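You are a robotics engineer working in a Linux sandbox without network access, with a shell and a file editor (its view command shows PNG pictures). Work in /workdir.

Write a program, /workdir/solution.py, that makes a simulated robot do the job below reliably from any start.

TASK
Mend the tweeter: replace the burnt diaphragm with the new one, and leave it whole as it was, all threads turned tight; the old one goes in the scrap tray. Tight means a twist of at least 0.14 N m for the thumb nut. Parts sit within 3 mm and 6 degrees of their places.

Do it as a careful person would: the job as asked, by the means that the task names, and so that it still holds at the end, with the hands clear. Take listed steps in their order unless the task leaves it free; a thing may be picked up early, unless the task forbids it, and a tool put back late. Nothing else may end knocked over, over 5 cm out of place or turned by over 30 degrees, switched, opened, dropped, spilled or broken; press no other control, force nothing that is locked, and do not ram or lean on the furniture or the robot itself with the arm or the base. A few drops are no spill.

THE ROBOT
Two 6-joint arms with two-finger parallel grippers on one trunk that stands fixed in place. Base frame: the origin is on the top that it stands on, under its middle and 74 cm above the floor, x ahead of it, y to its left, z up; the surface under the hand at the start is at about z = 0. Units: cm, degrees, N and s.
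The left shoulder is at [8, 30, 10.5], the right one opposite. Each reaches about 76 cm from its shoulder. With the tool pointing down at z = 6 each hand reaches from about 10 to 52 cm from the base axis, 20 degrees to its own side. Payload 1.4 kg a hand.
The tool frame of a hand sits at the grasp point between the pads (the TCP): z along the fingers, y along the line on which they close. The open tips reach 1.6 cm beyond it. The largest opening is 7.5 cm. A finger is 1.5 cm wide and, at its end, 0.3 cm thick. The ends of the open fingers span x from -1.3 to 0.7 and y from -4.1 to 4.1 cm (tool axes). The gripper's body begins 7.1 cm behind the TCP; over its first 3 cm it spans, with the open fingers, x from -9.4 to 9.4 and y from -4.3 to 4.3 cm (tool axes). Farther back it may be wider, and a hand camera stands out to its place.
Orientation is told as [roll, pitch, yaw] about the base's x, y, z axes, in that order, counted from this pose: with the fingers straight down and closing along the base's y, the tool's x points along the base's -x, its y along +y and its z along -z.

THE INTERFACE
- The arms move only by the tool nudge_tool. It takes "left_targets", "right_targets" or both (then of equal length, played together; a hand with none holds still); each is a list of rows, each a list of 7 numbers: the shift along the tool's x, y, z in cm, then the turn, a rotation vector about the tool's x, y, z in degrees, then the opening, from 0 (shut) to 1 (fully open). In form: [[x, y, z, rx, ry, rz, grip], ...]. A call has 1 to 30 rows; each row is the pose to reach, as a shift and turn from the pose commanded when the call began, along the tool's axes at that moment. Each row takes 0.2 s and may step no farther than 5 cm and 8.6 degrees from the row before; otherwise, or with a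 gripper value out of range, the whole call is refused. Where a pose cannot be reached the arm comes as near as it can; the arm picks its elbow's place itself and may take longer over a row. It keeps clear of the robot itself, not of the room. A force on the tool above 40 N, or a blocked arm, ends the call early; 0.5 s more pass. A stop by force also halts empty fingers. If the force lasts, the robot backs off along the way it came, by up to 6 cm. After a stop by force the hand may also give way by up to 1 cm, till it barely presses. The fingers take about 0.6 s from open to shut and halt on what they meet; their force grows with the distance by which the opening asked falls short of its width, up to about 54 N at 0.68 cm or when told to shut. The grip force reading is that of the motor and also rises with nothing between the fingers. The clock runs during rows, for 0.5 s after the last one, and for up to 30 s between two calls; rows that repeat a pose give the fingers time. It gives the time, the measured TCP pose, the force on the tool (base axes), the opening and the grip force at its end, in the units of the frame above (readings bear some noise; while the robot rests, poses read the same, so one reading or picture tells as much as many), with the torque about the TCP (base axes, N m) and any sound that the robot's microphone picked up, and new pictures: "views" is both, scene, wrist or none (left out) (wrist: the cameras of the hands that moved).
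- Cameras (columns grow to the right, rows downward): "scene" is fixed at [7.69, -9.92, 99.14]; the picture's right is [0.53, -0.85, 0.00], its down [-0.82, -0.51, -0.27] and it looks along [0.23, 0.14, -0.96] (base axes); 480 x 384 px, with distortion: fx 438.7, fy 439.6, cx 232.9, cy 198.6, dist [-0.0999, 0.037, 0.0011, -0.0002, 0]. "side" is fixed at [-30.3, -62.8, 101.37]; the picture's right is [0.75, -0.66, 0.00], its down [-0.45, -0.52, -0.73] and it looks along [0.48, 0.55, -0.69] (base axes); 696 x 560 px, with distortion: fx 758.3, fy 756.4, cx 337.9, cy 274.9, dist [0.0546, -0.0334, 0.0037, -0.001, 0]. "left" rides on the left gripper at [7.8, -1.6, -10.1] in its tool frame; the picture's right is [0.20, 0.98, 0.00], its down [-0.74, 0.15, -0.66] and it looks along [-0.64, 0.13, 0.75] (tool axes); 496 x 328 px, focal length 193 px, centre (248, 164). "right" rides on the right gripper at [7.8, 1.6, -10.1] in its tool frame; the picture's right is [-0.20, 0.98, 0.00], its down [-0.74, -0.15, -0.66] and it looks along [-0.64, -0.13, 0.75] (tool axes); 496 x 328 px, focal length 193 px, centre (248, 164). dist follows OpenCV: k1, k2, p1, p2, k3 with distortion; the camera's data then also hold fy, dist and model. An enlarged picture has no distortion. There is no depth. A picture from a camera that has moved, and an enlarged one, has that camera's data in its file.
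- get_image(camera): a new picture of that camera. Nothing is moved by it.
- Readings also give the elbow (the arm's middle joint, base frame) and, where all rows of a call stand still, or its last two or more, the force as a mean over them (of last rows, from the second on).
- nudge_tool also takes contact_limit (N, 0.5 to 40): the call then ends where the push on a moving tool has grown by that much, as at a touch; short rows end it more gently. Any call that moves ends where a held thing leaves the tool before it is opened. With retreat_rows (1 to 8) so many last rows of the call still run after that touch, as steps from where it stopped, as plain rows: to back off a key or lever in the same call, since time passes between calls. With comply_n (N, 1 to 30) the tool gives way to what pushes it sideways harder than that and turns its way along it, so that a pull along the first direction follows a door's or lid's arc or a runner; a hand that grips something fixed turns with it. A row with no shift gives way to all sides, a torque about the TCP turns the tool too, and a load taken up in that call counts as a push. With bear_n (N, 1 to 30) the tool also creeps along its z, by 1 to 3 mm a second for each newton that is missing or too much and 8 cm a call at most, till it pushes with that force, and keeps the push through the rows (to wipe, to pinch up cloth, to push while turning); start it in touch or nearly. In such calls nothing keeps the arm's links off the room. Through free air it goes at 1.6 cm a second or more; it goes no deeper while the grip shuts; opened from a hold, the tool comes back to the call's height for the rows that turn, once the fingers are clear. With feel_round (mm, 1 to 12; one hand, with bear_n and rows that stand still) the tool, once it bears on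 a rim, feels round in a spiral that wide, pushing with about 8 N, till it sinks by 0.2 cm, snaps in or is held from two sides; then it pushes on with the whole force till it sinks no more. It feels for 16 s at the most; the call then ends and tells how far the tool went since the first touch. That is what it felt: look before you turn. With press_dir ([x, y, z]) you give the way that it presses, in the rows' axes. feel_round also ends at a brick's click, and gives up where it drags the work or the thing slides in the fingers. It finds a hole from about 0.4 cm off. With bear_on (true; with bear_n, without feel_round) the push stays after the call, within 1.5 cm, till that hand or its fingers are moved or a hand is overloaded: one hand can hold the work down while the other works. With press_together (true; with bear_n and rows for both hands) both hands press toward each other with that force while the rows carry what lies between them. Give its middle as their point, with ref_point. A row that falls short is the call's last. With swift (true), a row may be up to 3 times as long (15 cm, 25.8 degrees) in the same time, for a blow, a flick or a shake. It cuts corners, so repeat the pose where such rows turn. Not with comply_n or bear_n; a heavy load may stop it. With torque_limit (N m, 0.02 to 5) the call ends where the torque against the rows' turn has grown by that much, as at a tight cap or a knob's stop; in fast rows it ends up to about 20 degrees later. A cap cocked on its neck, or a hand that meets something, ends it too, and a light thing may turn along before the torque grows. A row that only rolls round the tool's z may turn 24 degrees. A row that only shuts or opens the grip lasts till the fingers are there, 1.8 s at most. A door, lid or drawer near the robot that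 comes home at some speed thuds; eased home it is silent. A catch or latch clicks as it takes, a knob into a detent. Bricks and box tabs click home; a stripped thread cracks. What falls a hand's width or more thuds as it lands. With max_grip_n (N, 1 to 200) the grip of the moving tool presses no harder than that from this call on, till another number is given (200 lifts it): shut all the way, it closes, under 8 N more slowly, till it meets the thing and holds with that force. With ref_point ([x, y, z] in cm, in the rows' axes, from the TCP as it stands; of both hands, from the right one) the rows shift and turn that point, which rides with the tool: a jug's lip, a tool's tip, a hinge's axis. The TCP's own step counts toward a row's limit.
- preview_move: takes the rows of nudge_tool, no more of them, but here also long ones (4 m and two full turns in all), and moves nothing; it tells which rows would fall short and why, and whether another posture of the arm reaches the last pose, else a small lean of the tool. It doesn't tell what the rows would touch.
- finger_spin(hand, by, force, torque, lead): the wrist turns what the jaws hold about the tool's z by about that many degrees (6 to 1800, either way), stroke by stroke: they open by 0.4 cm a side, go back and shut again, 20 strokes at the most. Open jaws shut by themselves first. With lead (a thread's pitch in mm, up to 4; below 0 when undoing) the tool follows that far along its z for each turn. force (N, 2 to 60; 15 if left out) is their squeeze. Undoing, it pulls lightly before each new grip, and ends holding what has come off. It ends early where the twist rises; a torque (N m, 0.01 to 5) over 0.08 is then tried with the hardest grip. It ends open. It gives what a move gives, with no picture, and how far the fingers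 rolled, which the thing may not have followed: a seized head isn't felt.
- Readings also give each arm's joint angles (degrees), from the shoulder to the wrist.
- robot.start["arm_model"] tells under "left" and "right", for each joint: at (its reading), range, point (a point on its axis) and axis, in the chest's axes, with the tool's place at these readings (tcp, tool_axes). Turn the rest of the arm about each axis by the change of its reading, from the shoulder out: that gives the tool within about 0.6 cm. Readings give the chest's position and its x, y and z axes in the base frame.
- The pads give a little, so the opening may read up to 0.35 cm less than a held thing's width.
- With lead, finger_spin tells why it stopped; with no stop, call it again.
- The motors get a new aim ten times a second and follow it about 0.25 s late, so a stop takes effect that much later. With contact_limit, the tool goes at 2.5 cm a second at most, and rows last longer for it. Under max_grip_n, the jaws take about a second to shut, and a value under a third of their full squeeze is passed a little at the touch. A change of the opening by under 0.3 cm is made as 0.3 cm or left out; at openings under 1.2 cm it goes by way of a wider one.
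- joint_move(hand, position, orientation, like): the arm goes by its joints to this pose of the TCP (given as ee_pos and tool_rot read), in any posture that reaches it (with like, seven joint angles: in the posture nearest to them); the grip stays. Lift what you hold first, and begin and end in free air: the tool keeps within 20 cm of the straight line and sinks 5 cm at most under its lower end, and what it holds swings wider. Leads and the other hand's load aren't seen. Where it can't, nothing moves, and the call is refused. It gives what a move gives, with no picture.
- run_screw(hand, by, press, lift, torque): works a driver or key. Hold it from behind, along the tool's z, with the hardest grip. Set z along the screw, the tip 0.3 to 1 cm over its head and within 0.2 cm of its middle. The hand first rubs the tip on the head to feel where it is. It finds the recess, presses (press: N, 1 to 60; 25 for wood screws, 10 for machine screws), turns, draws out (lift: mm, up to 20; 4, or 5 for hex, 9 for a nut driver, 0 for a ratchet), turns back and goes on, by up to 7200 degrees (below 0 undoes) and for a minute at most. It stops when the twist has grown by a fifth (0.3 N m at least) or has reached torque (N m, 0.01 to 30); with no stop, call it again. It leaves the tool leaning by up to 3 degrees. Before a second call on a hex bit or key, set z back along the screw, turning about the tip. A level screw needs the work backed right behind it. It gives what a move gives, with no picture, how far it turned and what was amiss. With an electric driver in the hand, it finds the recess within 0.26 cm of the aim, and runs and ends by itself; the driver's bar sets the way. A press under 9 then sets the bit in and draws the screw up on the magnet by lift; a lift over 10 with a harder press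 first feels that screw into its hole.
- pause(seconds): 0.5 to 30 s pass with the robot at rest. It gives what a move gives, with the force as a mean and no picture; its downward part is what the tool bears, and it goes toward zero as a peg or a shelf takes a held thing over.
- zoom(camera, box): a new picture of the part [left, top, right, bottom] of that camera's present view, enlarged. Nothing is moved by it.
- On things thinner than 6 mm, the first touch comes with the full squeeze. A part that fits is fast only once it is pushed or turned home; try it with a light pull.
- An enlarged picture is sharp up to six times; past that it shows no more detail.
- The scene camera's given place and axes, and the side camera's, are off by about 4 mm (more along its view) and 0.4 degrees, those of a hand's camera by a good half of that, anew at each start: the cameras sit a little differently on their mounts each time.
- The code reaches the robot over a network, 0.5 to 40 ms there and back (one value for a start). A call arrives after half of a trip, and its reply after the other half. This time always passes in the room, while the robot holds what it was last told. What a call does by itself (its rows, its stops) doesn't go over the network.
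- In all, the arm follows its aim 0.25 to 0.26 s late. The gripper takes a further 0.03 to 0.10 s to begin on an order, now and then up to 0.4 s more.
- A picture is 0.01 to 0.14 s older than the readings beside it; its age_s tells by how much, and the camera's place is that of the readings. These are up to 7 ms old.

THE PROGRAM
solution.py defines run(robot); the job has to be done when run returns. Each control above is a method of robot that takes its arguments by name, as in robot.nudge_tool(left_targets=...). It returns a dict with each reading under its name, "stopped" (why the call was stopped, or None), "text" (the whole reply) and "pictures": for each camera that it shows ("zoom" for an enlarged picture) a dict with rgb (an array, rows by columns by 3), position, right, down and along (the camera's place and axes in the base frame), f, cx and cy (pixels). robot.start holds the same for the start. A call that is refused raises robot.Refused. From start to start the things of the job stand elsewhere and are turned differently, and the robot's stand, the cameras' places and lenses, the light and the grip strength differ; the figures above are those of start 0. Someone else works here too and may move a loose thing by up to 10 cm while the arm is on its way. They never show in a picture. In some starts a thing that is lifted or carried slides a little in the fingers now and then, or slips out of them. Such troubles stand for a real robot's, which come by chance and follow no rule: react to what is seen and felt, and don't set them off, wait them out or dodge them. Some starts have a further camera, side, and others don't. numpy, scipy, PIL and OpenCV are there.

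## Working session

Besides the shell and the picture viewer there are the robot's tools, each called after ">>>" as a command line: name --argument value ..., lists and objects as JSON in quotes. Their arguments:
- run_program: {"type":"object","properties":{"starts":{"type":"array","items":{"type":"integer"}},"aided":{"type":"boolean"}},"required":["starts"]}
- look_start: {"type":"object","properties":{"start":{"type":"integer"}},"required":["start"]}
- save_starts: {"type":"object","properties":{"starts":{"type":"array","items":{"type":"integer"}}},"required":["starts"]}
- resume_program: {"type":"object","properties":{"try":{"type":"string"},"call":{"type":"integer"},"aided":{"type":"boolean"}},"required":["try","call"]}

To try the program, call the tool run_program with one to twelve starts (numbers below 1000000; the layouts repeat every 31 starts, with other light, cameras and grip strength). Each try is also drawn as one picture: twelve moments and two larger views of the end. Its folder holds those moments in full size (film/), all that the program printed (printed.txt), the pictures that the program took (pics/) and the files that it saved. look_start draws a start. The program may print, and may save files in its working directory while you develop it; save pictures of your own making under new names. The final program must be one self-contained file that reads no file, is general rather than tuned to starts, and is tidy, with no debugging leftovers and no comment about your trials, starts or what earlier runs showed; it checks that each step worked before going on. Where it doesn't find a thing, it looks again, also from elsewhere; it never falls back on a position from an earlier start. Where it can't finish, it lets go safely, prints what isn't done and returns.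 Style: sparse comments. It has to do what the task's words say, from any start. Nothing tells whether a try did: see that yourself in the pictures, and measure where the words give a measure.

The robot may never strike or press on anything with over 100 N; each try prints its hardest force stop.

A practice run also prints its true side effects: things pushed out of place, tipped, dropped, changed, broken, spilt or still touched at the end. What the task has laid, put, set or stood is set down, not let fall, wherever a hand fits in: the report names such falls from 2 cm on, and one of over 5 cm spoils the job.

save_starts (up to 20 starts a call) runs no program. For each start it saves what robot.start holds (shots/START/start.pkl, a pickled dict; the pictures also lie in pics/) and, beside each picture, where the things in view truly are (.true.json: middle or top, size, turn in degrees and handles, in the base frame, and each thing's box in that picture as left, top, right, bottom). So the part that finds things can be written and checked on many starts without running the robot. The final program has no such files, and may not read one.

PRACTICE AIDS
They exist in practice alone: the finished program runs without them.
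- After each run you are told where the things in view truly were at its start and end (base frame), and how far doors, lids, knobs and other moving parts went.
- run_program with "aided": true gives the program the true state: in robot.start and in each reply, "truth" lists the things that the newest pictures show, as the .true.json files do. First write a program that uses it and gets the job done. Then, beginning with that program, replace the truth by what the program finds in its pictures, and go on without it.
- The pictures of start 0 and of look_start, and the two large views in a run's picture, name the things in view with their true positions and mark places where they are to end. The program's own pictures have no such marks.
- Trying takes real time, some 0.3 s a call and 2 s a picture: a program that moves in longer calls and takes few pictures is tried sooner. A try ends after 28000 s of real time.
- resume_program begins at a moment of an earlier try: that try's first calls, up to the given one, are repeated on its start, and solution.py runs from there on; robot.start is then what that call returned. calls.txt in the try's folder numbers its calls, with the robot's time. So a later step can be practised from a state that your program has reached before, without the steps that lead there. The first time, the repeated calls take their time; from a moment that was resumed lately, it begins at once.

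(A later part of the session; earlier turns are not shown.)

```bash
cd /workdir && cat src/f_bench.py src/g_hands.py
```

```text
# ---------------------------------------------------------------- the bench

class Bench:
    """What is known of the things on the bench, and the ways between them."""

    def __init__(self, robot):
        self.rig = Rig(robot)
        self.arms = [Arm(self.rig, side) for side in MOUNTS]
        self.cameras = [FixedCamera(self.rig, name) for name in self.rig.lenses if name not in MOUNTS]
        self.old, self.new = diaphragm('burnt diaphragm', BURNT), diaphragm('new diaphragm', FRESH)
        self.new.pose, self.new.mounted = None, False
        self.cover, self.nuts = back_cover(), [thumb_nut(k) for k in range(3)]
        self.parts = [self.old, self.new, self.cover, *self.nuts]
        self.tweeter, self.tray = pose(), None
        self.bare, self.far_edge = np.zeros(GRID.shape[:2], bool), np.inf
        self.active = self.main = self.arms[0]

    def home(self, part):
        return self.tweeter @ part.seat

    def on_tweeter(self, part):
        return part.pose is not None and apply(part.pose, part.points)[:, 2].max() > PLATE_Z

    def in_tray(self, part):
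        if part.pose is None or self.tray is None:
            return False
        x, y, z = apply(inv(self.tray) @ part.pose, part.pivot)
        return bool((np.abs([x, y]) < TRAY / 2 - 2).all() and z < TRAY_RIM)

    def shape(self):
        """The tweeter with the parts that are on it."""
        shape = MAGNET + SEAT + POSTS
        for part in self.parts:
            if part.mounted:
                shape = shape + lifted(part.shape, (inv(self.tweeter) @ part.pose)[:3, 3])
        return shape

    def obstacles(self, skip=None):
        things = [(MAGNET + POSTS, self.tweeter), (TRAY_WALLS, self.tray)]
        things += [(part.shape, part.pose) for part in self.parts if part is not skip]
        return np.vstack([placed(shape, T) for shape, T in things if T is not None])

    def room(self, gap, load=None, skip=None, level=-np.inf):
        """A function that tells the hand's clearance. The fingers may come near what is below level."""
        drums, cloud = self.obstacles(skip), hand_points(gap)
        high = drums[drums[:, 4] > level]
        if load is not None:
            cloud = np.r_[apply(load.held, load.points), cloud]

        def clearance(T, floor=BOARD_Z):
            points = apply(T, cloud)
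            body = points[-len(BODY):]
            behind_board = (self.far_edge + 0.5 + 0.45 * points[:, 2] - points[:, 0]).min()
            lowest = (body if level > floor else points)[:, 2].min()
            return min(distance(points, high) if len(high) else 9, distance(body, drums), lowest - floor, behind_board)
        return clearance

    def travel(self, arm, goal):
        path = route(arm, goal, self.room(arm.gap, arm.load), 2.5 if arm.load else 3.5)
        if path is None:
            raise Trouble('there is no free way for the hand')
        log('travel', arm.side, len(path), goal[:3, 3], max(T[2, 3] for T in path))  #DEV
        for k in range(0, len(path) - 1, 20):
            if arm.follow(path[k:k + 21]):
                raise Trouble('the hand was stopped on its way')

    def aloft(self, arm, bearing):
        """A pose high above the bench and near the arm's foot; bearing counts outward."""
        bearing = bearing * np.sign(arm.chain.foot[1])
        place = np.r_[arm.chain.foot, 20] + turn([0, 0, bearing]) @ [20, 0, 0]
        return within_reach(arm, pose(place, downward(bearing, 15)))

    def retire(self, arm):
        rest = self.aloft(arm, 35)
        if length(between(arm.pose, rest)[:3]) > 4:
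            self.travel(arm, rest)

    def wake(self, arm):
        if arm is not self.active:
            self.retire(self.active)
            self.active = arm

    def face(self, arm, point, aside=0):
        """Bring the hand's camera near this point."""
        self.wake(arm)
        room = self.room(arm.gap, arm.load)
        for far, lean in ((far, lean) for far in (8.5, 11, 14) for lean in range(10, 61, 5)):
            R = downward(arm.bearing(point) + aside, lean)
            T = pose(point - far * R[:, 2], R)
            if arm.slack(T) > 4 and room(T) > 3.5:
                return self.travel(arm, T)
        raise Trouble('the hand cannot get near enough to look')


class Eyes(Bench):
    """Finding things and measuring where they are."""

    def surveys(self):
        """Cameras that overlook the bench: the fixed ones, then each hand's from several places."""
        for arm in self.arms:
            self.retire(arm)
        yield self.cameras
        for arm in (self.main, *(arm for arm in self.arms if arm is not self.main)):
            for bearing in (-50, -20, 10):
                self.wake(arm)
                self.travel(arm, self.aloft(arm, bearing))
                yield [arm]

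    def candidates(self, name, material, heights, stencils, least, hidden=()):
        """Camera, place and stencil's number of each patch that may be the thing, till it is found."""
        for eyes in self.surveys():
            found = []
            for eye in eyes:
                view = eye.look()
                for shape, T in hidden:
                    view.hide_shape(shape, inv(view.pose) @ T, 0.03)
                found += [(*patch, eye) for z in heights for patch in view.patches(material, z, stencils, least)]
                log('R patches', name, [(round(float(f[0]), 2), f[1]) for f in found if f[3] is eye], snap(view, 'survey', name))  #DEV
            for _, point, which, eye in sorted(found, key=lambda patch: -patch[0])[:5]:
                yield eye, point, which
        raise Trouble(f'the {name} is nowhere to be seen')

    def find_tweeter(self):
        radius, z, reach = (3.6, 9.0, 2.5) if self.cover.mounted else (5.2, PLATE_Z, 0)
        for eye, point, _ in self.candidates('tweeter', BLUE, [z], [round_stencil(0, radius, 1.2)], 0.12):
            view = eye.look(around(point, 8, 3))
            guesses = [upright(point * [1, 1, 0], heading_of(self.tweeter) + yaw) for yaw in (0, 30, 60, -30)]
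            T, share = view.match(self.shape(), guesses, BLUE, reach, [1, 1, 0.05, 0.2, 0.2, 15], (0, 0, 8), 1.0)
            log('R tweeter', share, T[:3, 3], heading_of(T), snap(view, 'tweeter', point))  #DEV
            if share > 0.5:
                break
        T = upright(T[:3, 3] * [1, 1, 0], heading_of(T))
        for part in self.parts:
            if part.mounted:
                part.pose = T @ inv(self.tweeter) @ part.pose
        self.tweeter = T
        self.map_board({eye, *self.cameras})

    def map_board(self, eyes):
        """Mark where the board around the tweeter is bare."""
        beside = np.abs(np.linalg.norm(GRID - self.tweeter[:2, 3], axis=2) - 10) < 3
        bare = np.zeros(beside.shape, np.uint8)
        for eye in eyes:
            bare |= cv2.morphologyEx(np.uint8(eye.look().like(beside)[0]), cv2.MORPH_OPEN, np.ones((5, 5)))
        regions = cv2.connectedComponents(bare)[1]
        counts = np.bincount(regions[beside], minlength=2)
        self.bare = regions == 1 + counts[1:].argmax()
        if not self.bare.any():
            raise Trouble('the board is nowhere to be seen')
        self.far_edge = np.percentile(GRID[self.bare][:, 0], 99.5)
        log('R board', self.far_edge - self.tweeter[0, 3], self.bare.sum() * CELL ** 2); cv2.imwrite('bare.png', np.uint8(self.bare) * 255)  #DEV

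    def is_bare(self, arm, point, radius):
        """Look whether the board is still bare around this point."""
        view = arm.look()
        view.hide_shape(arm.load.shape, inv(arm.mount) @ arm.load.held, 0.3)
        alike, shown = view.like(self.bare)
        near = np.linalg.norm(GRID - point[:2], axis=2) < radius
        covered = cv2.morphologyEx(np.uint8(shown & ~alike), cv2.MORPH_OPEN, np.ones((3, 3))) > 0
        log('R bare', (covered & near).sum(), (shown & near).sum(), near.sum(), snap(view, 'bare', point, radius, self.bare))  #DEV
        if (covered & near).sum() * CELL ** 2 < 0.8:
            return True
        self.bare &= ~(covered & (np.linalg.norm(GRID - point[:2], axis=2) < radius + 4))
        return False

    def find_tray(self):
        self.tray = None
        _, point, which = next(self.candidates('scrap tray', BRASS, [2.8], TRAY_STENCILS, 0.13))
        self.tray = upright([*point[:2], BOARD_Z], TRAY_HEADINGS[which])
        log('R tray', self.tray[:3, 3], heading_of(self.tray))  #DEV

    def see_tray(self, arm):
        """Correct the tray's place from the hand's camera; how far off it was."""
        view = arm.look()
        if arm.load:
            view.hide_shape(arm.load.shape, inv(arm.mount) @ arm.load.held)
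        found = view.patches(BRASS, 2.8, TRAY_STENCILS, 0.11)
        log('R see tray', [(round(float(f[0]), 2), f[1], TRAY_HEADINGS[f[2]]) for f in found], snap(view, 'tray'))  #DEV
        if not found:
            self.tray = None
            raise Trouble('the scrap tray is not where it was')
        _, point, which = found[0]
        off = length(point[:2] - self.tray[:2, 3])
        self.tray = upright([*point[:2], BOARD_Z], TRAY_HEADINGS[which])
        return off

    def find(self, part):
        known = [(other.shape, other.pose) for other in self.parts if other.pose is not None and not other.mounted]
        stencil = round_stencil(*{BRASS: (0, 0.8, 0.5), RED: (2, 3, 0.3), BLUE: (0, 3.6, 1.2)}[part.material])
        z = BOARD_Z + part.foot + part.pivot[2]
        for eye, point, _ in self.candidates(part.name, part.material, [z], [stencil], 0.07, known):
            view = eye.look(around(point, part.radius + 2))
            guess = pose(point - part.pivot)
            T, share = view.match(part.shape, [guess], part.material, 1.5, [1, 1, 0.05, 1, 1, 15], part.pivot)
            log('R find', part.name, share, T[:3, 3], snap(view, 'find', part.name, point))  #DEV
            if share > 0.5:
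                part.pose = upright(T[:3, 3], heading_of(T))
                return

    def sight(self, arm, wide=False):
        """Correct the arm's pose by a picture of the tweeter."""
        shape, middle = self.shape(), (0, 0, 8)
        view = arm.look(around(apply(self.tweeter, middle), 8.5 if wide else 6.3, 2))
        if arm.load:
            view.hide_shape(arm.load.shape, inv(arm.mount) @ arm.load.held)
        T = inv(view.pose) @ self.tweeter
        if wide:
            T = view.slide(shape, T, BLUE, 3.5, middle) if self.cover.mounted else T
            T, share = view.fit(shape, T, [2, 2, 2, 6, 6, 6], (30, 24, 20, 16, 12, 9, 7, 4, 3), middle)
        else:
            spread = np.array([0.3, 0.3, 0.3, 1, 1, 1]) / (3 if arm.load else 1)
            T, share = view.fit(shape, T, spread, (12, 8, 5, 3), middle)
        true = self.tweeter @ inv(T) @ inv(arm.mount)
        log('R sight', arm.side, share, between(arm.pose, true), snap(view, 'tw', T, shape))  #DEV
        if share > 0.55:
            arm.learn(true)
        return share > 0.55

    def register(self, arm):
        if not (self.sight(arm) or (not arm.load and self.sight(arm, wide=True))):
            arm.sightings = []
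            raise Trouble('the tweeter is not where it was')

    def calibrate(self, arm):
        for aside in (0, 40, -40):
            self.face(arm, apply(self.tweeter, [0, 0, 9]), aside)
            if (arm.calibrated or arm.find_fingertips()) and self.sight(arm, wide=True) and self.sight(arm):
                return
        arm.sightings = []
        raise Trouble(f'the {arm.side} hand does not see the tweeter')

    def examine(self, arm, part, T, reach=1.0):
        """The pose of a part that stands near T, or None."""
        view = arm.look(around(apply(T, part.pivot), part.radius + reach))
        seen, share = view.match(part.shape, [T], part.material, reach, [1, 1, 0.3, 2, 2, 5], part.pivot)
        log('R exam', part.name, share, between(T @ pose(part.pivot), seen @ pose(part.pivot)), snap(view, 'ex', part.name, T))  #DEV
        if share < 0.55:
            return None
        if tilt_of(seen) < (7 if part in self.nuts else 3):
            return upright(apply(seen, part.pivot) - part.pivot, heading_of(seen))
        return seen

    def in_hand(self, arm):
        """Correct the held part's place in the hand."""
        part = arm.load
        for reach, spread in ((0, [0.15, 0.15, 0.15, 3, 3, 3]), (0.8, [0.5, 0.5, 0.5, 12, 12, 12])):
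            T = arm.pose @ part.held
            view = arm.look(around(apply(T, part.pivot), part.radius + 0.2 + reach, 0.7))
            seen, share = view.match(part.shape, [T], part.material, reach, spread, part.pivot, 0.25 + reach / 4)
            log('R inhand', part.name, share, between(T @ pose(part.pivot), seen @ pose(part.pivot)), snap(view, 'held', part.name, arm.mount, part.held))  #DEV
            if share > 0.6:
                part.held = inv(arm.pose) @ seen
                return True
        return False


# ---------------------------------------------------------------- handling

ROLLS = np.arange(-90, 91, 7.5)
STANDOFF = 4.5


class Hands(Eyes):
    """Taking parts up, carrying them and setting them down."""

    def merits(self, arm, part, T, yaws, lean=None):
        """How well the hand is placed at each yaw on the part standing at T."""
        room = self.room(part.spread, skip=part, level=T[2, 3] + part.tips - 0.05)
        rise = part.depth + 1 if T[2, 3] > PLATE_Z - 1 else 2.5
        favourite = (0, 60, -60)[part.misses % 3]
        merits = np.full(len(yaws), -np.inf)
        for k, yaw in enumerate(yaws):
            G = part.grasp(T, yaw, lean)
            slack = arm.slack(G)
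            slack = min(slack, arm.slack(raised(G, rise)) + 1) if slack > 2.5 else slack
            clear = min(room(raised(G, h)) for h in (0, 1.5, 3)) if slack > 2.5 else 0
            if clear > 0.25:
                roll = wrap(yaw - arm.bearing(G[:3, 3]))
                merits[k] = 4 * np.sqrt(min(clear, 2.0)) + 0.15 * min(slack, 8) - abs(roll - favourite) / 60
        return merits

    def plan(self, part, goal):
        """Arm, lean and yaw with which the part is best taken up and brought to the goal; None if with none."""
        plans = []
        for arm in self.arms:
            yaws = arm.bearing(part.pose[:3, 3]) + ROLLS
            for lean in (10, 15, 20, 25, 30, 36):
                merits = self.merits(arm, part, part.pose, yaws, lean)
                if goal is not None and merits.max() > -np.inf:
                    if part is self.cover:
                        merits += self.merits(arm, part, goal, yaws + heading_of(goal) - heading_of(part.pose), lean)
                    else:
                        merits += self.merits(arm, part, goal, arm.bearing(goal[:3, 3]) + ROLLS, lean).max()
                if merits.max() > -np.inf:
                    merit = merits.max() - lean / 15 + (arm is self.main) + (arm is self.active) / 2
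                    plans.append((merit, arm, lean, yaws[merits.argmax()]))
                if sum(plan[1] is arm for plan in plans) == 3:
                    break
        return max(plans, key=lambda plan: plan[0])[1:] if plans else None

    def poise(self, arm, T):
        """T, turned as it suits the hand that holds the part, and the merit of that."""
        yaws = arm.bearing(T[:3, 3]) + ROLLS
        merits = self.merits(arm, arm.load, T, yaws)
        return arm.load.poised(T, yaws[merits.argmax()]), merits.max()

    def hover(self, arm, G, height=STANDOFF):
        above = within_reach(arm, raised(G, height))
        if above is None:
            raise Trouble('the hand cannot reach there')
        self.travel(arm, above)

    def confirm(self, arm, part, reach=1.0):
        """Measure the part's place again; how far off it was."""
        if part.mounted:
            self.register(arm)
            return 0.0
        before, part.pose = part.pose, self.examine(arm, part, part.pose, reach)
        if part.pose is None:
            raise Trouble(f'the {part.name} is not where it was')
        return length(between(before, part.pose)[:2])

    def take(self, part, goal=None):
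        """Close a hand on the part and lift it; that hand's arm."""
        for _ in range(3):
            plan = self.plan(part, goal) or self.plan(part, None)
            if plan is None:
                raise Trouble(f'no hand can take the {part.name}')
            arm, lean, yaw = plan
            log('R plan', part.name, arm.side, lean, yaw - arm.bearing(part.pose[:3, 3]))  #DEV
            self.wake(arm)
            arm.fingers(part.spread)
            self.hover(arm, part.grasp(part.pose, yaw, lean))
            if self.confirm(arm, part, 2.2) < 0.7:
                break
        arm.settle(raised(part.grasp(part.pose, yaw, lean), 1.5), 0.25, 0.8, pace=1.5)
        self.confirm(arm, part)
        for _ in range(2):
            arm.settle(part.grasp(part.pose, yaw, lean), 0.1, 0.7, pace=1)
            if self.confirm(arm, part) < 0.2:
                break
        log('R took', part.name, between(part.grasp(part.pose, yaw, lean), arm.pose))  #DEV
        arm.fingers(0, max_grip_n=part.force)
        self.expect_grip(arm, part)
        rise = part.depth + 1 if self.on_tweeter(part) else 1.5
        self.lift(arm, part, inv(arm.pose) @ part.pose, rise)
        return arm

    def expect_grip(self, arm, part):
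        if abs(arm.gap - part.width) > 0.45:
            part.misses += 1
            part.pose, part.mounted = None, False
            arm.fingers(max(part.spread, arm.gap + 0.5))
            raise Trouble(f'the fingers missed the {part.name}')

    def lift(self, arm, part, held, rise):
        arm.load, part.held, part.pose = part, held, None
        part.mounted = part.tight = False
        arm.shift([0, 0, rise], pace=0.6)
        self.in_hand(arm)

    def let_go(self, arm, T):
        part, arm.load = arm.load, None
        part.pose, part.held = T, None
        arm.fingers(part.spread)
        arm.shift([0, 0, 2.5], pace=1.3)

    def set_down(self, arm, T):
        part = arm.load
        self.in_hand(arm)
        arm.settle(raised(T @ inv(part.held), 0.9), 0.2, 1.0)
        for _ in range(3):
            arm.press(3, 8)
            above = (arm.pose @ part.held)[2, 3] - T[2, 3]
            log('R down', part.name, between(T, arm.pose @ part.held))  #DEV
            if above < 0.7:
                break
        self.let_go(arm, raised(T, above))
        self.confirm(arm, part)

    def spots(self, part, drums, near):
        """Places on the bare board with room for the part, nearest first."""
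        clear = cv2.distanceTransform(np.uint8(self.bare), cv2.DIST_L2, 5)[::5, ::5] * CELL
        places = GRID[::5, ::5][clear > max(part.radius + 0.5, 3)]
        for place in sorted(places, key=lambda place: length(place - near[:2])):
            if distance(np.r_[place, 0][None], drums) > part.radius + (1 if part is self.cover else 2.5):
                yield upright(np.r_[place, BOARD_Z + part.foot])

    def spot(self, arm):
        """Where the held part is best put aside. Room is kept for the cover while it is on."""
        part, drums = arm.load, self.obstacles()
        near = (arm.pose[:3, 3] + self.tweeter[:3, 3]) / 2 + turn([0, 0, arm.bearing(self.tweeter[:3, 3])]) @ [-3, 0, 0]
        if self.cover.mounted and not self.new.mounted:
            kept = next(self.spots(self.cover, drums, np.r_[arm.chain.foot] * 0.2 + self.tweeter[:2, 3] * 0.8), None)
            drums = drums if kept is None else np.r_[drums, placed(drum(6, 0, 3, BLUE), kept)]
        best = None, -np.inf
        for k, T in enumerate(self.spots(part, drums, near)):
            best = max(best, self.poise(arm, T), key=lambda option: option[1])
            if best[1] > 6 - k / 20:
                break
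        if best[0] is None:
            raise Trouble(f'there is no room to put the {part.name} down')
        log('R spot', part.name, best[0][:3, 3] - self.tweeter[:3, 3], best[1], k)  #DEV
        return best[0]

    def park(self, arm):
        """Put the held part down on the board."""
        for _ in range(4):
            T = self.spot(arm)
            self.hover(arm, T @ inv(arm.load.held))
            if self.is_bare(arm, T[:3, 3], max(arm.load.radius, 2.2)):
                break
        self.set_down(arm, T)

    def height(self, arm, T):
        """How far the held part is above T, by fresh pictures."""
        self.sight(arm)
        self.in_hand(arm)
        return (arm.pose @ arm.load.held)[2, 3] - T[2, 3]

    def enter(self, arm, T):
        """Slide the held part straight down into its seat T."""
        part = arm.load
        for attempt in range(4):
            for within in (0.2, 0.06):
                arm.settle(raised(T @ inv(part.held), part.depth + 0.25 + 2 * within), within, 6 * within)
                self.height(arm, T)
            arm.settle(raised(T @ inv(part.held), part.depth + 0.25), 0.05, 0.4, 6)
            log('R above', part.name, between(raised(T, part.depth), arm.pose @ part.held))  #DEV
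            arm.shift([0, 0, -0.8], pace=0.2)
            sunk = part.depth - self.height(arm, T)
            log('R enter', part.name, between(raised(T, part.depth), arm.pose @ part.held), arm.value('force'))  #DEV
            if sunk < 0.3 and attempt:
                arm.press(6, 3, feel_round=3)
                sunk = part.depth - self.height(arm, T)
                log('R felt', part.name, between(raised(T, part.depth), arm.pose @ part.held), self.rig.state['stopped'])  #DEV
            if sunk > 0.3:
                break
            arm.shift([0, 0, 1.0])
        else:
            part.misses += 1
            raise Trouble(f'the {part.name} does not enter its seat')
        for height in np.arange(part.depth - 1.3, 0.2, -0.85):
            arm.settle(raised(T @ inv(part.held), height), 0.3, 2, tries=1, pace=0.5)
        for force in (4, 8):
            arm.press(force, 6)
            height = self.height(arm, T)
            log('R seated', part.name, between(T, arm.pose @ part.held))  #DEV
            if height < 0.2:
                return
        raise Trouble(f'the {part.name} does not go home')

    def sits(self, arm, part, play=0.0):
        """Look whether the part is in its seat, or at most this much above it."""
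        T = part.pose
        self.register(arm)
        seen = self.examine(arm, part, T)
        if seen is None:
            return False
        off = inv(self.home(part)) @ seen
        log('R sits', part.name, off[:3, 3], tilt_of(off))  #DEV
        return length(off[:2, 3]) < 0.25 and off[2, 3] < 0.22 + play and tilt_of(off) < 4 + 12 * play
```

```bash
cd /workdir && cat src/h_job.py; ls runs | tail -20; ls exp; cat mont.py
```

```text
# ---------------------------------------------------------------- the job

class Job(Hands):
    """The steps of the repair, each chosen by the state of the bench."""

    def get_bearings(self):
        for arm in self.arms:
            arm.sightings = []
            if not arm.calibrated:
                arm.find_fingertips()
        self.find_tweeter()
        if self.tray is None:
            self.find_tray()
        if self.new.pose is None:
            self.find(self.new)
        other, self.main = sorted(self.arms, key=lambda arm: -length(arm.chain.foot - self.tweeter[:2, 3]))
        for arm in (other, self.main):
            self.calibrate(arm)

    def sweep(self, arm, nut):
        """Lean, least yaw and greatest yaw of the longest strokes on this nut."""
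        top = raised(self.home(nut), 1.7)
        ahead, best = arm.bearing(top[:3, 3]), None
        for lean in (10, 7, 13, 4, 16, 20, 24):
            ends = []
            for sign in (-1, 1):
                rolls = sign * np.arange(0, 113, 7)
                reached = np.cumprod([arm.slack(nut.grasp(top, ahead + roll, lean)) > 1.5 for roll in rolls]).sum()
                ends.append(ahead + sign * 7 * (reached - 1))
            if ends[1] - ends[0] > (best[2] - best[1] + 15 if best else 50):
                best = lean, *ends
            if best and best[2] - best[1] > 200:
                break
        if best is None:
            raise Trouble(f'the hand cannot turn the {nut.name}')
        log('R sweep', nut.name, best[0], best[1] - ahead, best[2] - ahead)  #DEV
        return best

    def arc(self, nut, lean, start, end, above=0.0, rise=0.0, step=20):
        shares = np.linspace(0, 1, int(abs(end - start) / step) + 2)
        return [nut.grasp(raised(nut.pose, above + rise * u), start + (end - start) * u, lean) for u in shares]

    def straddle(self, arm, nut, lean, yaws):
        """Bring the open fingers over the nut, with a look at each of these yaws."""
        self.wake(arm)
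        arm.fingers(nut.spread)
        self.hover(arm, nut.grasp(nut.pose, yaws[0], lean), 2.5)
        self.register(arm)
        arm.settle(nut.grasp(raised(nut.pose, 1.2), yaws[0], lean), 0.2, 1.5, 2)
        for start, end in zip(yaws, yaws[1:]):
            arm.follow(self.arc(nut, lean, start, end, 1.2), swift=True)
            self.register(arm)

    def swing_back(self, arm, nut, lean, yaw):
        """Open the fingers and roll them round the nut to this yaw."""
        ahead = arm.bearing(nut.pose[:3, 3])
        path = self.arc(nut, lean, ahead + wrap(yaw_of(arm.pose) - ahead), yaw)
        above = raised(path[0], arm.pose[2, 3] - path[0][2, 3])
        arm.follow([above, above, *path], [nut.spread], swift=True)

    def unscrew(self, nut):
        arm = self.main
        lean, low, high = self.sweep(arm, nut)
        self.straddle(arm, nut, lean, (high, (low + high) / 2, low))
        rise = PITCH * (high - low) / 360
        for stroke in range(int(3600 / (high - low))):
            arm.settle(nut.grasp(nut.pose, low, lean), 0.17, 1.5, pace=1)
            path = self.arc(nut, lean, low, high, rise=rise)
            arm.follow([path[0], *path, raised(path[-1], 0.5)], [0], swift=True, max_grip_n=nut.force + 15 * (not stroke))
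            self.expect_grip(arm, nut)
            nut.pose = raised(nut.pose, min(rise, self.home(nut)[2, 3] + THREAD - nut.pose[2, 3]))
            log('R stroke', nut.name, stroke, arm.pose[2, 3] - path[-1][2, 3], arm.gap)  #DEV
            pulled = 0.5
            if arm.pose[2, 3] - path[-1][2, 3] > 0.27:
                arm.shift([0, 0, 0.6])
                pulled += 0.6
                if arm.pose[2, 3] - path[-1][2, 3] > 0.75:
                    return self.lift(arm, nut, inv(path[-1]) @ nut.pose, 0.3)
            path = self.arc(nut, lean, high, low)
            arm.follow([raised(path[0], pulled), path[0], *path], [0, nut.spread], swift=True)
        raise Trouble(f'the {nut.name} does not come off')

    def screw_down(self, nut, running):
        """Quick strokes while the nut runs, then a slow one to the full twist."""
        arm = self.main
        lean, low, high = self.sweep(arm, nut)
        self.straddle(arm, nut, lean, ((low + high) / 2, high))
        for _ in range(int(3600 / (high - low)) + 4):
            arm.settle(nut.grasp(nut.pose, high, lean), 0.17, 1.5, pace=1)
            if running:
                drop = min(PITCH * (high - low) / 360, nut.pose[2, 3] - self.home(nut)[2, 3])
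                path = self.arc(nut, lean, high, low, -0.1, -drop)
                stopped = arm.follow([raised(path[0], 0.1)] * 2 + path[1:], [0], swift=True, torque_limit=0.15, max_grip_n=22)
                nut.pose = raised(nut.pose, -drop)
            else:
                arm.fingers(0, max_grip_n=45)
                stopped = arm.follow(self.arc(nut, lean, high, max(low, high - 75), step=3), torque_limit=TWIST)
            log('R screw', nut.name, running, yaw_of(arm.pose) - high, arm.value('ft_torque')[2], arm.gap, nut.pose[2, 3], (stopped or '')[:60])  #DEV
            self.expect_grip(arm, nut)
            self.swing_back(arm, nut, lean, high)
            resisted = 'torque' in (stopped or '')
            if resisted and not running:
                arm.shift([0, 0, 1.5])
                return True
            running = not resisted
        arm.shift([0, 0, 1.5])
        return False

    def tighten(self, nut):
        firm = self.screw_down(nut, running=not nut.tight)
        nut.pose = self.home(nut)
        if not (firm and self.sits(self.main, nut)):
            self.unscrew(nut)
            raise Trouble(f'the {nut.name} did not run down true')
        nut.tight += 1

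    def put_aside(self, part):
        if part in self.nuts and part.mounted:
            self.unscrew(part)
        else:
            self.take(part)
        self.park(self.active)

    def scrap(self):
        self.find_tray()
        rest = pose([0, 0, TRAY_FLOOR + self.old.foot])
        arm = self.take(self.old, self.tray @ rest)
        for _ in range(4):
            T, merit = self.poise(arm, self.tray @ rest)
            if merit == -np.inf:
                raise Trouble('the hand cannot reach into the scrap tray')
            self.hover(arm, T @ inv(self.old.held), 6)
            if self.see_tray(arm) < 0.8:
                return self.set_down(arm, self.poise(arm, self.tray @ rest)[0])
        raise Trouble('the scrap tray is not seen clearly')

    def fit(self, part):
        play = THREAD if part in self.nuts else 0.0
        T = raised(self.home(part), play)
        arm = self.take(part, T)
        T, merit = (T, self.merits(arm, part, T, [yaw_of(T @ inv(part.held))])[0]) if part is self.cover else self.poise(arm, T)
        if merit == -np.inf:
            raise Trouble(f'the hand cannot bring the {part.name} to its seat')
        self.hover(arm, T @ inv(part.held))
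        self.register(arm)
        self.in_hand(arm)
        self.enter(arm, T)
        self.let_go(arm, T)
        part.mounted = True
        if not self.sits(arm, part, play):
            part.pose, part.mounted = None, False
            raise Trouble(f'the {part.name} is not in its seat')

    def advance(self):
        """Take the next step; False when none is left."""
        missing = [part for part in self.parts if part.pose is None]
        if self.active.load:
            self.park(self.active)
        elif not all(arm.sightings for arm in self.arms):
            self.get_bearings()
        elif self.tray is None:
            self.find_tray()
        elif missing:
            self.find(missing[0])
        else:
            return self.repair()
        return True

    def repair(self):
        outside = sorted(self.nuts, key=lambda nut: length(self.home(nut)[:2, 3] - self.main.chain.foot))
        outside += [] if self.new.mounted else [self.cover]
        in_the_way = [part for part in outside if self.on_tweeter(part)]
        nut = min(self.nuts, key=lambda nut: (nut.tight, not self.on_tweeter(nut)))
        if in_the_way and not (self.new.mounted and self.cover.mounted):
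            self.put_aside(in_the_way[0])
        elif not self.in_tray(self.old):
            self.scrap()
        elif not self.new.mounted:
            self.fit(self.new)
        elif not self.cover.mounted:
            self.fit(self.cover)
        elif not nut.mounted:
            self.fit(nut)
        elif nut.tight < 2:
            self.tighten(nut)
        else:
            return False
        return True

    def back_off(self):
        arm = self.active
        if arm.load is None and arm.opening < arm.gap + 0.5:
            arm.fingers(min(OPEN, arm.gap + 1.4))
        if arm.pose[2, 3] < 14:
            arm.shift([0, 0, arm.load.depth + 1 if arm.load else 2.5], pace=0.8)

    def left_undone(self):
        checks = [('the burnt diaphragm is not in the scrap tray', self.in_tray(self.old))]
        checks += [(f'the {part.name} is not in place', part.mounted) for part in (self.new, self.cover)]
        checks += [(f'the {nut.name} is not tight', nut.tight and self.new.mounted) for nut in self.nuts]
        return [text for text, holds in checks if not holds]


TWIST = 0.25


def run(robot):
    job = Job(robot)
    job = restore(robot, BLOB) if 'BLOB' in globals() else Job(Counted(robot))  #DEV
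    troubles = 0
    for _ in range(80):
        try:
            dev_step(job)  #DEV
            if not job.advance():
                break
        except Trouble as trouble:
            print(f'{trouble}')
            log('R TROUBLE', trouble)  #DEV
            troubles += 1
            if troubles > 3:
                break
            job.back_off()
    for arm in job.arms:
        job.retire(arm)
    undone = job.left_undone()
    print('Not done: ' + '; '.join(undone) if undone else 'The tweeter is mended.')
011_start0
012_start0
013_start0
014_start0
014_start10
014_start15
014_start16
014_start24
014_start27
014_start4
014_start6
015_start0
016_start0
017_start0
018_start0
018_start10
018_start13
018_start21
018_start27
018_start3
base.py
bench0.py
blob.py
e1.py
e2.py
e3.py
e4.py
e5.py
e6.py
e7.py
h.py
kin.py
vis0.py
import cv2,numpy as np,sys
def mont(ims,cols,out,labels=None):
    h=max(i.shape[0] for i in ims); w=max(i.shape[1] for i in ims)
    rows=(len(ims)+cols-1)//cols
    M=np.zeros((rows*h,cols*w,3),np.uint8)
    for k,i in enumerate(ims):
        i=i.copy()
        if labels is not None: cv2.putText(i,str(labels[k]),(4,16),0,0.55,(0,255,255),2)
        M[k//cols*h:k//cols*h+i.shape[0],k%cols*w:k%cols*w+i.shape[1]]=i
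    cv2.imwrite(out,M)
if __name__=='__main__':
    out=sys.argv[1];cols=int(sys.argv[2]);fs=sys.argv[3:]
    mont([cv2.imread(f) for f in fs],cols,out,[f.split('/')[-1] for f in fs])
```

View /workdir/start0/pics/000_side.png

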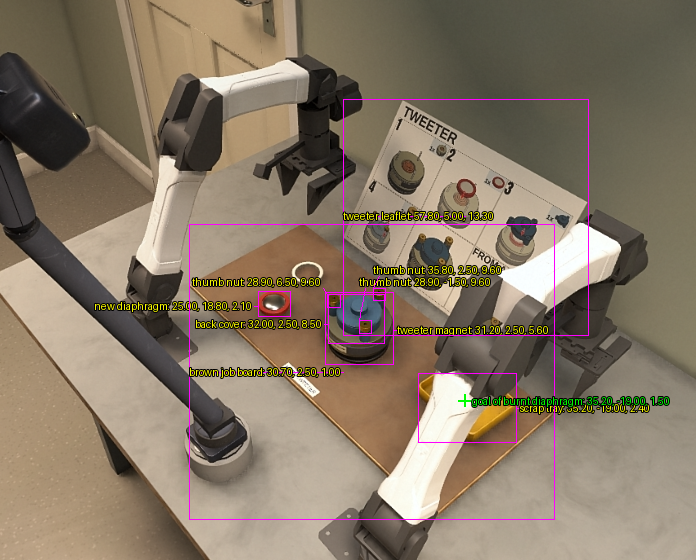

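```bash
cd /workdir && ls runs/018_start3 | head -40; ls shots/0 shots/0/pics; cat shots/0/pics/*scene.true.json | head -c 2500
```

```text
bare.png
calls.txt
cp_s_123.pkl
cp_s_180.pkl
cp_s_185.pkl
cp_s_209.pkl
cp_s_24.pkl
cp_s_247.pkl
cp_s_253.pkl
cp_s_290.pkl
cp_s_331.pkl
cp_s_347.pkl
cp_s_352.pkl
cp_s_392.pkl
cp_s_433.pkl
cp_s_470.pkl
cp_s_508.pkl
cp_s_77.pkl
film
film.png
log.txt
pics
printed.txt
s001_survey.jpg
s001_survey.pkl
s002_survey.jpg
s002_survey.pkl
s003_tweeter.jpg
s003_tweeter.pkl
s004_survey.jpg
s004_survey.pkl
s005_survey.jpg
s005_survey.pkl
s006_survey.jpg
s006_survey.pkl
s007_survey.jpg
s007_survey.pkl
s008_find.jpg
s008_find.pkl
s009_tw.jpg
shots/0:
pics
start.pkl

shots/0/pics:
000_left.json
000_left.png
000_left.true.json
000_right.json
000_right.png
000_right.true.json
000_scene.json
000_scene.png
000_scene.true.json
000_side.json
000_side.png
000_side.true.json
{"time_s": 0.0, "things": [{"name": "new diaphragm", "centre": [25.0, 18.8, 2.1], "size": [5.6, 5.6, 2.0], "yaw": -33.0, "tilt": 0, "foot_top_z": [1.1, 3.1], "box": [158, 172, 184, 197]}, {"name": "back cover", "centre": [32.0, 2.5, 8.5], "size": [9.7, 9.3, 3.6], "yaw": -90.0, "tilt": 0, "foot_top_z": [6.7, 10.3], "box": [221, 173, 264, 215]}, {"name": "thumb nut", "centre": [28.9, -1.5, 9.6], "size": [1.8, 1.8, 1.4], "yaw": -90.0, "tilt": 0, "foot_top_z": [8.9, 10.3], "box": [252, 203, 262, 213]}, {"name": "thumb nut", "centre": [35.8, 2.5, 9.6], "size": [1.8, 1.8, 1.4], "yaw": -90.0, "tilt": 0, "foot_top_z": [8.9, 10.3], "box": [253, 166, 262, 177]}, {"name": "thumb nut", "centre": [28.9, 6.5, 9.6], "size": [1.8, 1.8, 1.4], "yaw": -90.0, "tilt": 0, "foot_top_z": [8.9, 10.3], "box": [220, 183, 229, 193]}, {"name": "scrap tray", "top": [35.2, -19.0, 1.5], "size": [11.9, 9.9], "yaw": -93.0},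 {"name": "scrap tray", "centre": [35.2, -19.0, 2.4], "size": [12.5, 10.5, 2.6], "yaw": -93.0, "tilt": 0, "foot_top_z": [1.1, 3.7], "box": [301, 199, 371, 267]}, {"name": "tweeter magnet", "centre": [31.2, 2.5, 5.6], "size": [11.8, 11.8, 8.9], "yaw": -90.0, "tilt": 0, "foot_top_z": [1.1, 10.0], "box": [219, 169, 272, 223]}, {"name": "tweeter leaflet", "centre": [57.8, 5.0, 13.3], "size": [42.0, 19.3, 26.5], "yaw": -90.0, "tilt": 0, "foot_top_z": [0.0, 26.5], "box": [201, -5, 420, 182]}, {"name": "brown job board", "centre": [30.7, 2.5, 1.0], "size": [64.0, 28.0, 1.9], "yaw": -90.0, "tilt": 0, "foot_top_z": [0.0, 1.9], "box": [100, 92, 392, 330]}]}
```

```bash
cd /workdir && grep -h 'R inhand burnt\|R exam burnt' runs/018_start27/log.txt runs/018_start3/log.txt | cut -c1-150; echo; grep -h 'R exam' runs/018_start27/log.txt | cut -c1-130 | head -50
```

```text
[202 365s] R inhand burnt diaphragm 0.69 [-0.08  0.07  0.02 -0.09  0.58 -0.  ] s047_held
[205 369s] R inhand burnt diaphragm 0.66 [-0.    0.    0.    0.02  0.21  0.  ] s049_held
[211 376s] R exam burnt diaphragm 1.00 [-0.05  0.07 -0.32 -0.56  0.83 -0.  ] s050_ex
[223 387s] R inhand burnt diaphragm 0.59 [ 0.02 -0.1   0.03  0.8  -0.15 -0.  ] s055_held
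[224 387s] R inhand burnt diaphragm 0.68 [ 0.03 -0.13 -0.03  0.73 -0.21  0.13] s056_held
[233 398s] R inhand burnt diaphragm 0.35 [-0.35  0.41  0.08 -0.15  1.43 -0.03] s061_held
[234 398s] R inhand burnt diaphragm 0.57 [-0.56  0.89  0.34  0.22  1.49  9.7 ] s062_held
[244 411s] R exam burnt diaphragm 0.51 [  0.9   -1.32   0.07 -12.36   0.34  -0.06] s063_ex

[72 122s] R exam thumb nut 3 0.87 [-0.1  -0.01 -0.2   0.6  -1.58 -0.02] s020_ex
[120 225s] R exam thumb nut 2 0.93 [ 0.02 -0.02  0.01  1.51 -1.06  0.02] s027_ex
[167 327s] R exam thumb nut 1 0.91 [-0.07 -0.08 -0.12  0.53 -1.7  -0.02] s034_ex
[187 347s] R exam back cover 0.98 [ 0.02  0.08 -0.58  0.22  0.69  0.23] s041_ex
[211 376s] R exam burnt diaphragm 1.00 [-0.05  0.07 -0.32 -0.56  0.83 -0.  ] s050_ex
[215 383s] R exam new diaphragm 0.94 [-0.01  0.33  0.45  0.67  2.62  0.  ] s051_ex
[217 384s] R exam new diaphragm 0.89 [-0.16  0.13 -0.06  0.62  2.36  0.01] s052_ex
[219 385s] R exam new diaphragm 0.73 [-0.11  0.01 -0.    0.4   2.3   0.04] s053_ex
[248 406s] R exam new diaphragm 0.93 [-0.   -0.04  0.04 -0.61  0.03  0.  ] s068_ex
[252 413s] R exam back cover 0.97 [ 0.03 -0.2  -0.07  0.11  0.12 -0.2 ] s069_ex
[254 414s] R exam back cover 0.98 [-0.08  0.1  -0.    0.13  0.77  0.24] s070_ex
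[259 417s] R exam back cover 0.98 [ 0.01 -0.01  0.06  0.07  0.88 -0.09] s071_ex
[292 440s] R exam back cover 0.95 [ 0.04 -0.02  0.01 -0.05  0.24 -0.18] s084_ex
[296 446s] R exam thumb nut 1 0.97 [-0.04 -0.03 -0.09 -0.51 -0.03  0.  ] s085_ex
[299 448s] R exam thumb nut 1 0.90 [-0.06  0.08  0.09  0.89 -2.55  0.02] s086_ex
[301 449s] R exam thumb nut 1 0.92 [-0.04 -0.01 -0.09  0.38 -2.64  0.03] s087_ex
[332 470s] R exam thumb nut 1 0.88 [-0.07 -0.    0.07  0.33 -2.06  0.02] s100_ex
[369 565s] R exam thumb nut 1 0.95 [ 0.02 -0.03  0.1   1.88  2.39  0.03] s104_ex
[373 573s] R exam thumb nut 2 0.94 [ 0.04 -0.02 -0.01  0.02 -0.44 -0.02] s105_ex
[375 574s] R exam thumb nut 2 0.94 [-0.04 -0.03  0.02  2.58 -1.78  0.02] s106_ex
[379 576s] R exam thumb nut 2 0.92 [-0.03  0.05 -0.02  2.53 -1.2  -0.05] s107_ex
[405 593s] R exam thumb nut 2 0.90 [-0.    0.06 -0.07  1.48 -1.31 -0.04] s120_ex
[444 688s] R exam thumb nut 2 0.93 [ 0.01  0.02 -0.01  1.54  2.01  0.04] s124_ex
[449 697s] R exam thumb nut 3 0.92 [-0.01 -0.21 -0.11 -0.18 -0.08 -0.01] s125_ex
[451 698s] R exam thumb nut 3 0.93 [-0.06  0.04  0.    0.99 -2.15 -0.1 ] s126_ex
[455 701s] R exam thumb nut 3 0.93 [-0.04  0.12  0.06 -0.43 -3.3   0.05] s127_ex
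[484 719s] R exam thumb nut 3 0.94 [-0.07 -0.04 -0.    1.25 -1.2  -0.12] s140_ex
[522 812s] R exam thumb nut 3 0.95 [ 0.03 -0.05 -0.03  1.17  2.39 -0.01] s144_ex
[536 826s] R exam thumb nut 1 0.93 [ 0.06 -0.03  0.07  1.42  2.05 -0.02] s148_ex
[550 841s] R exam thumb nut 2 0.92 [ 0.01  0.01  0.02  0.6   2.41 -0.04] s152_ex
[565 856s] R exam thumb nut 3 0.94 [ 0.04 -0.02  0.03  1.31  2.13  0.  ] s156_ex
```

```bash
cd /workdir && python3 - <<'E'
import cv2,numpy as np
ims=[cv2.resize(cv2.imread(f'shots/{k}/pics/000_side.png'),(290,233),interpolation=cv2.INTER_AREA) for k in range(0,31,2)]
cv2.imwrite('v/m.png',np.vstack([np.hstack(ims[i:i+4]) for i in range(0,16,4)]))
E
```

```text
(no output)
```

View /workdir/v/m.png

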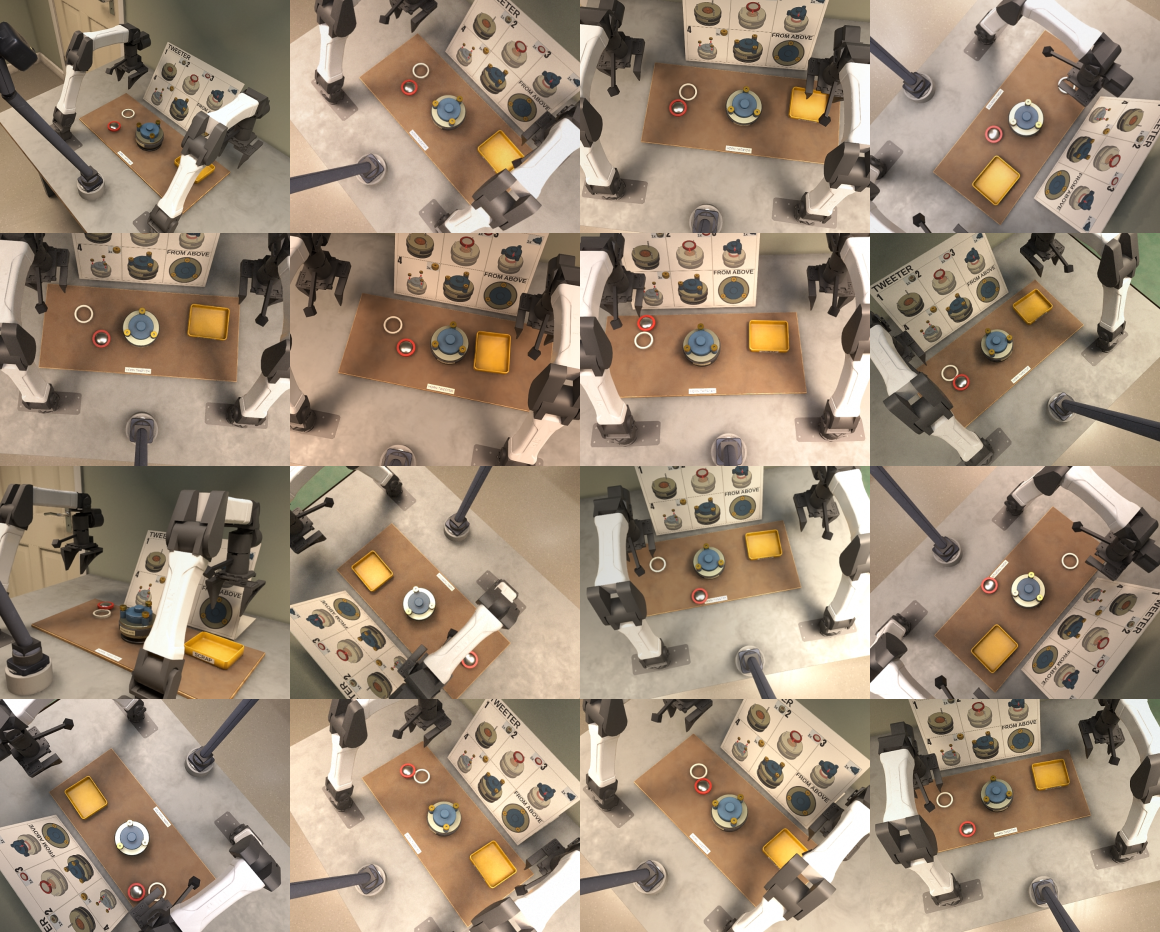

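```bash
cd /workdir && python3 mont.py v/m.png 2 runs/018_start27/s047_held.jpg runs/018_start27/s050_ex.jpg runs/018_start3/s061_held.jpg runs/018_start27/s051_ex.jpg; python3 -c "
import cv2; print(cv2.imread('v/m.png').shape)"
```

```text
(656, 992, 3)
```

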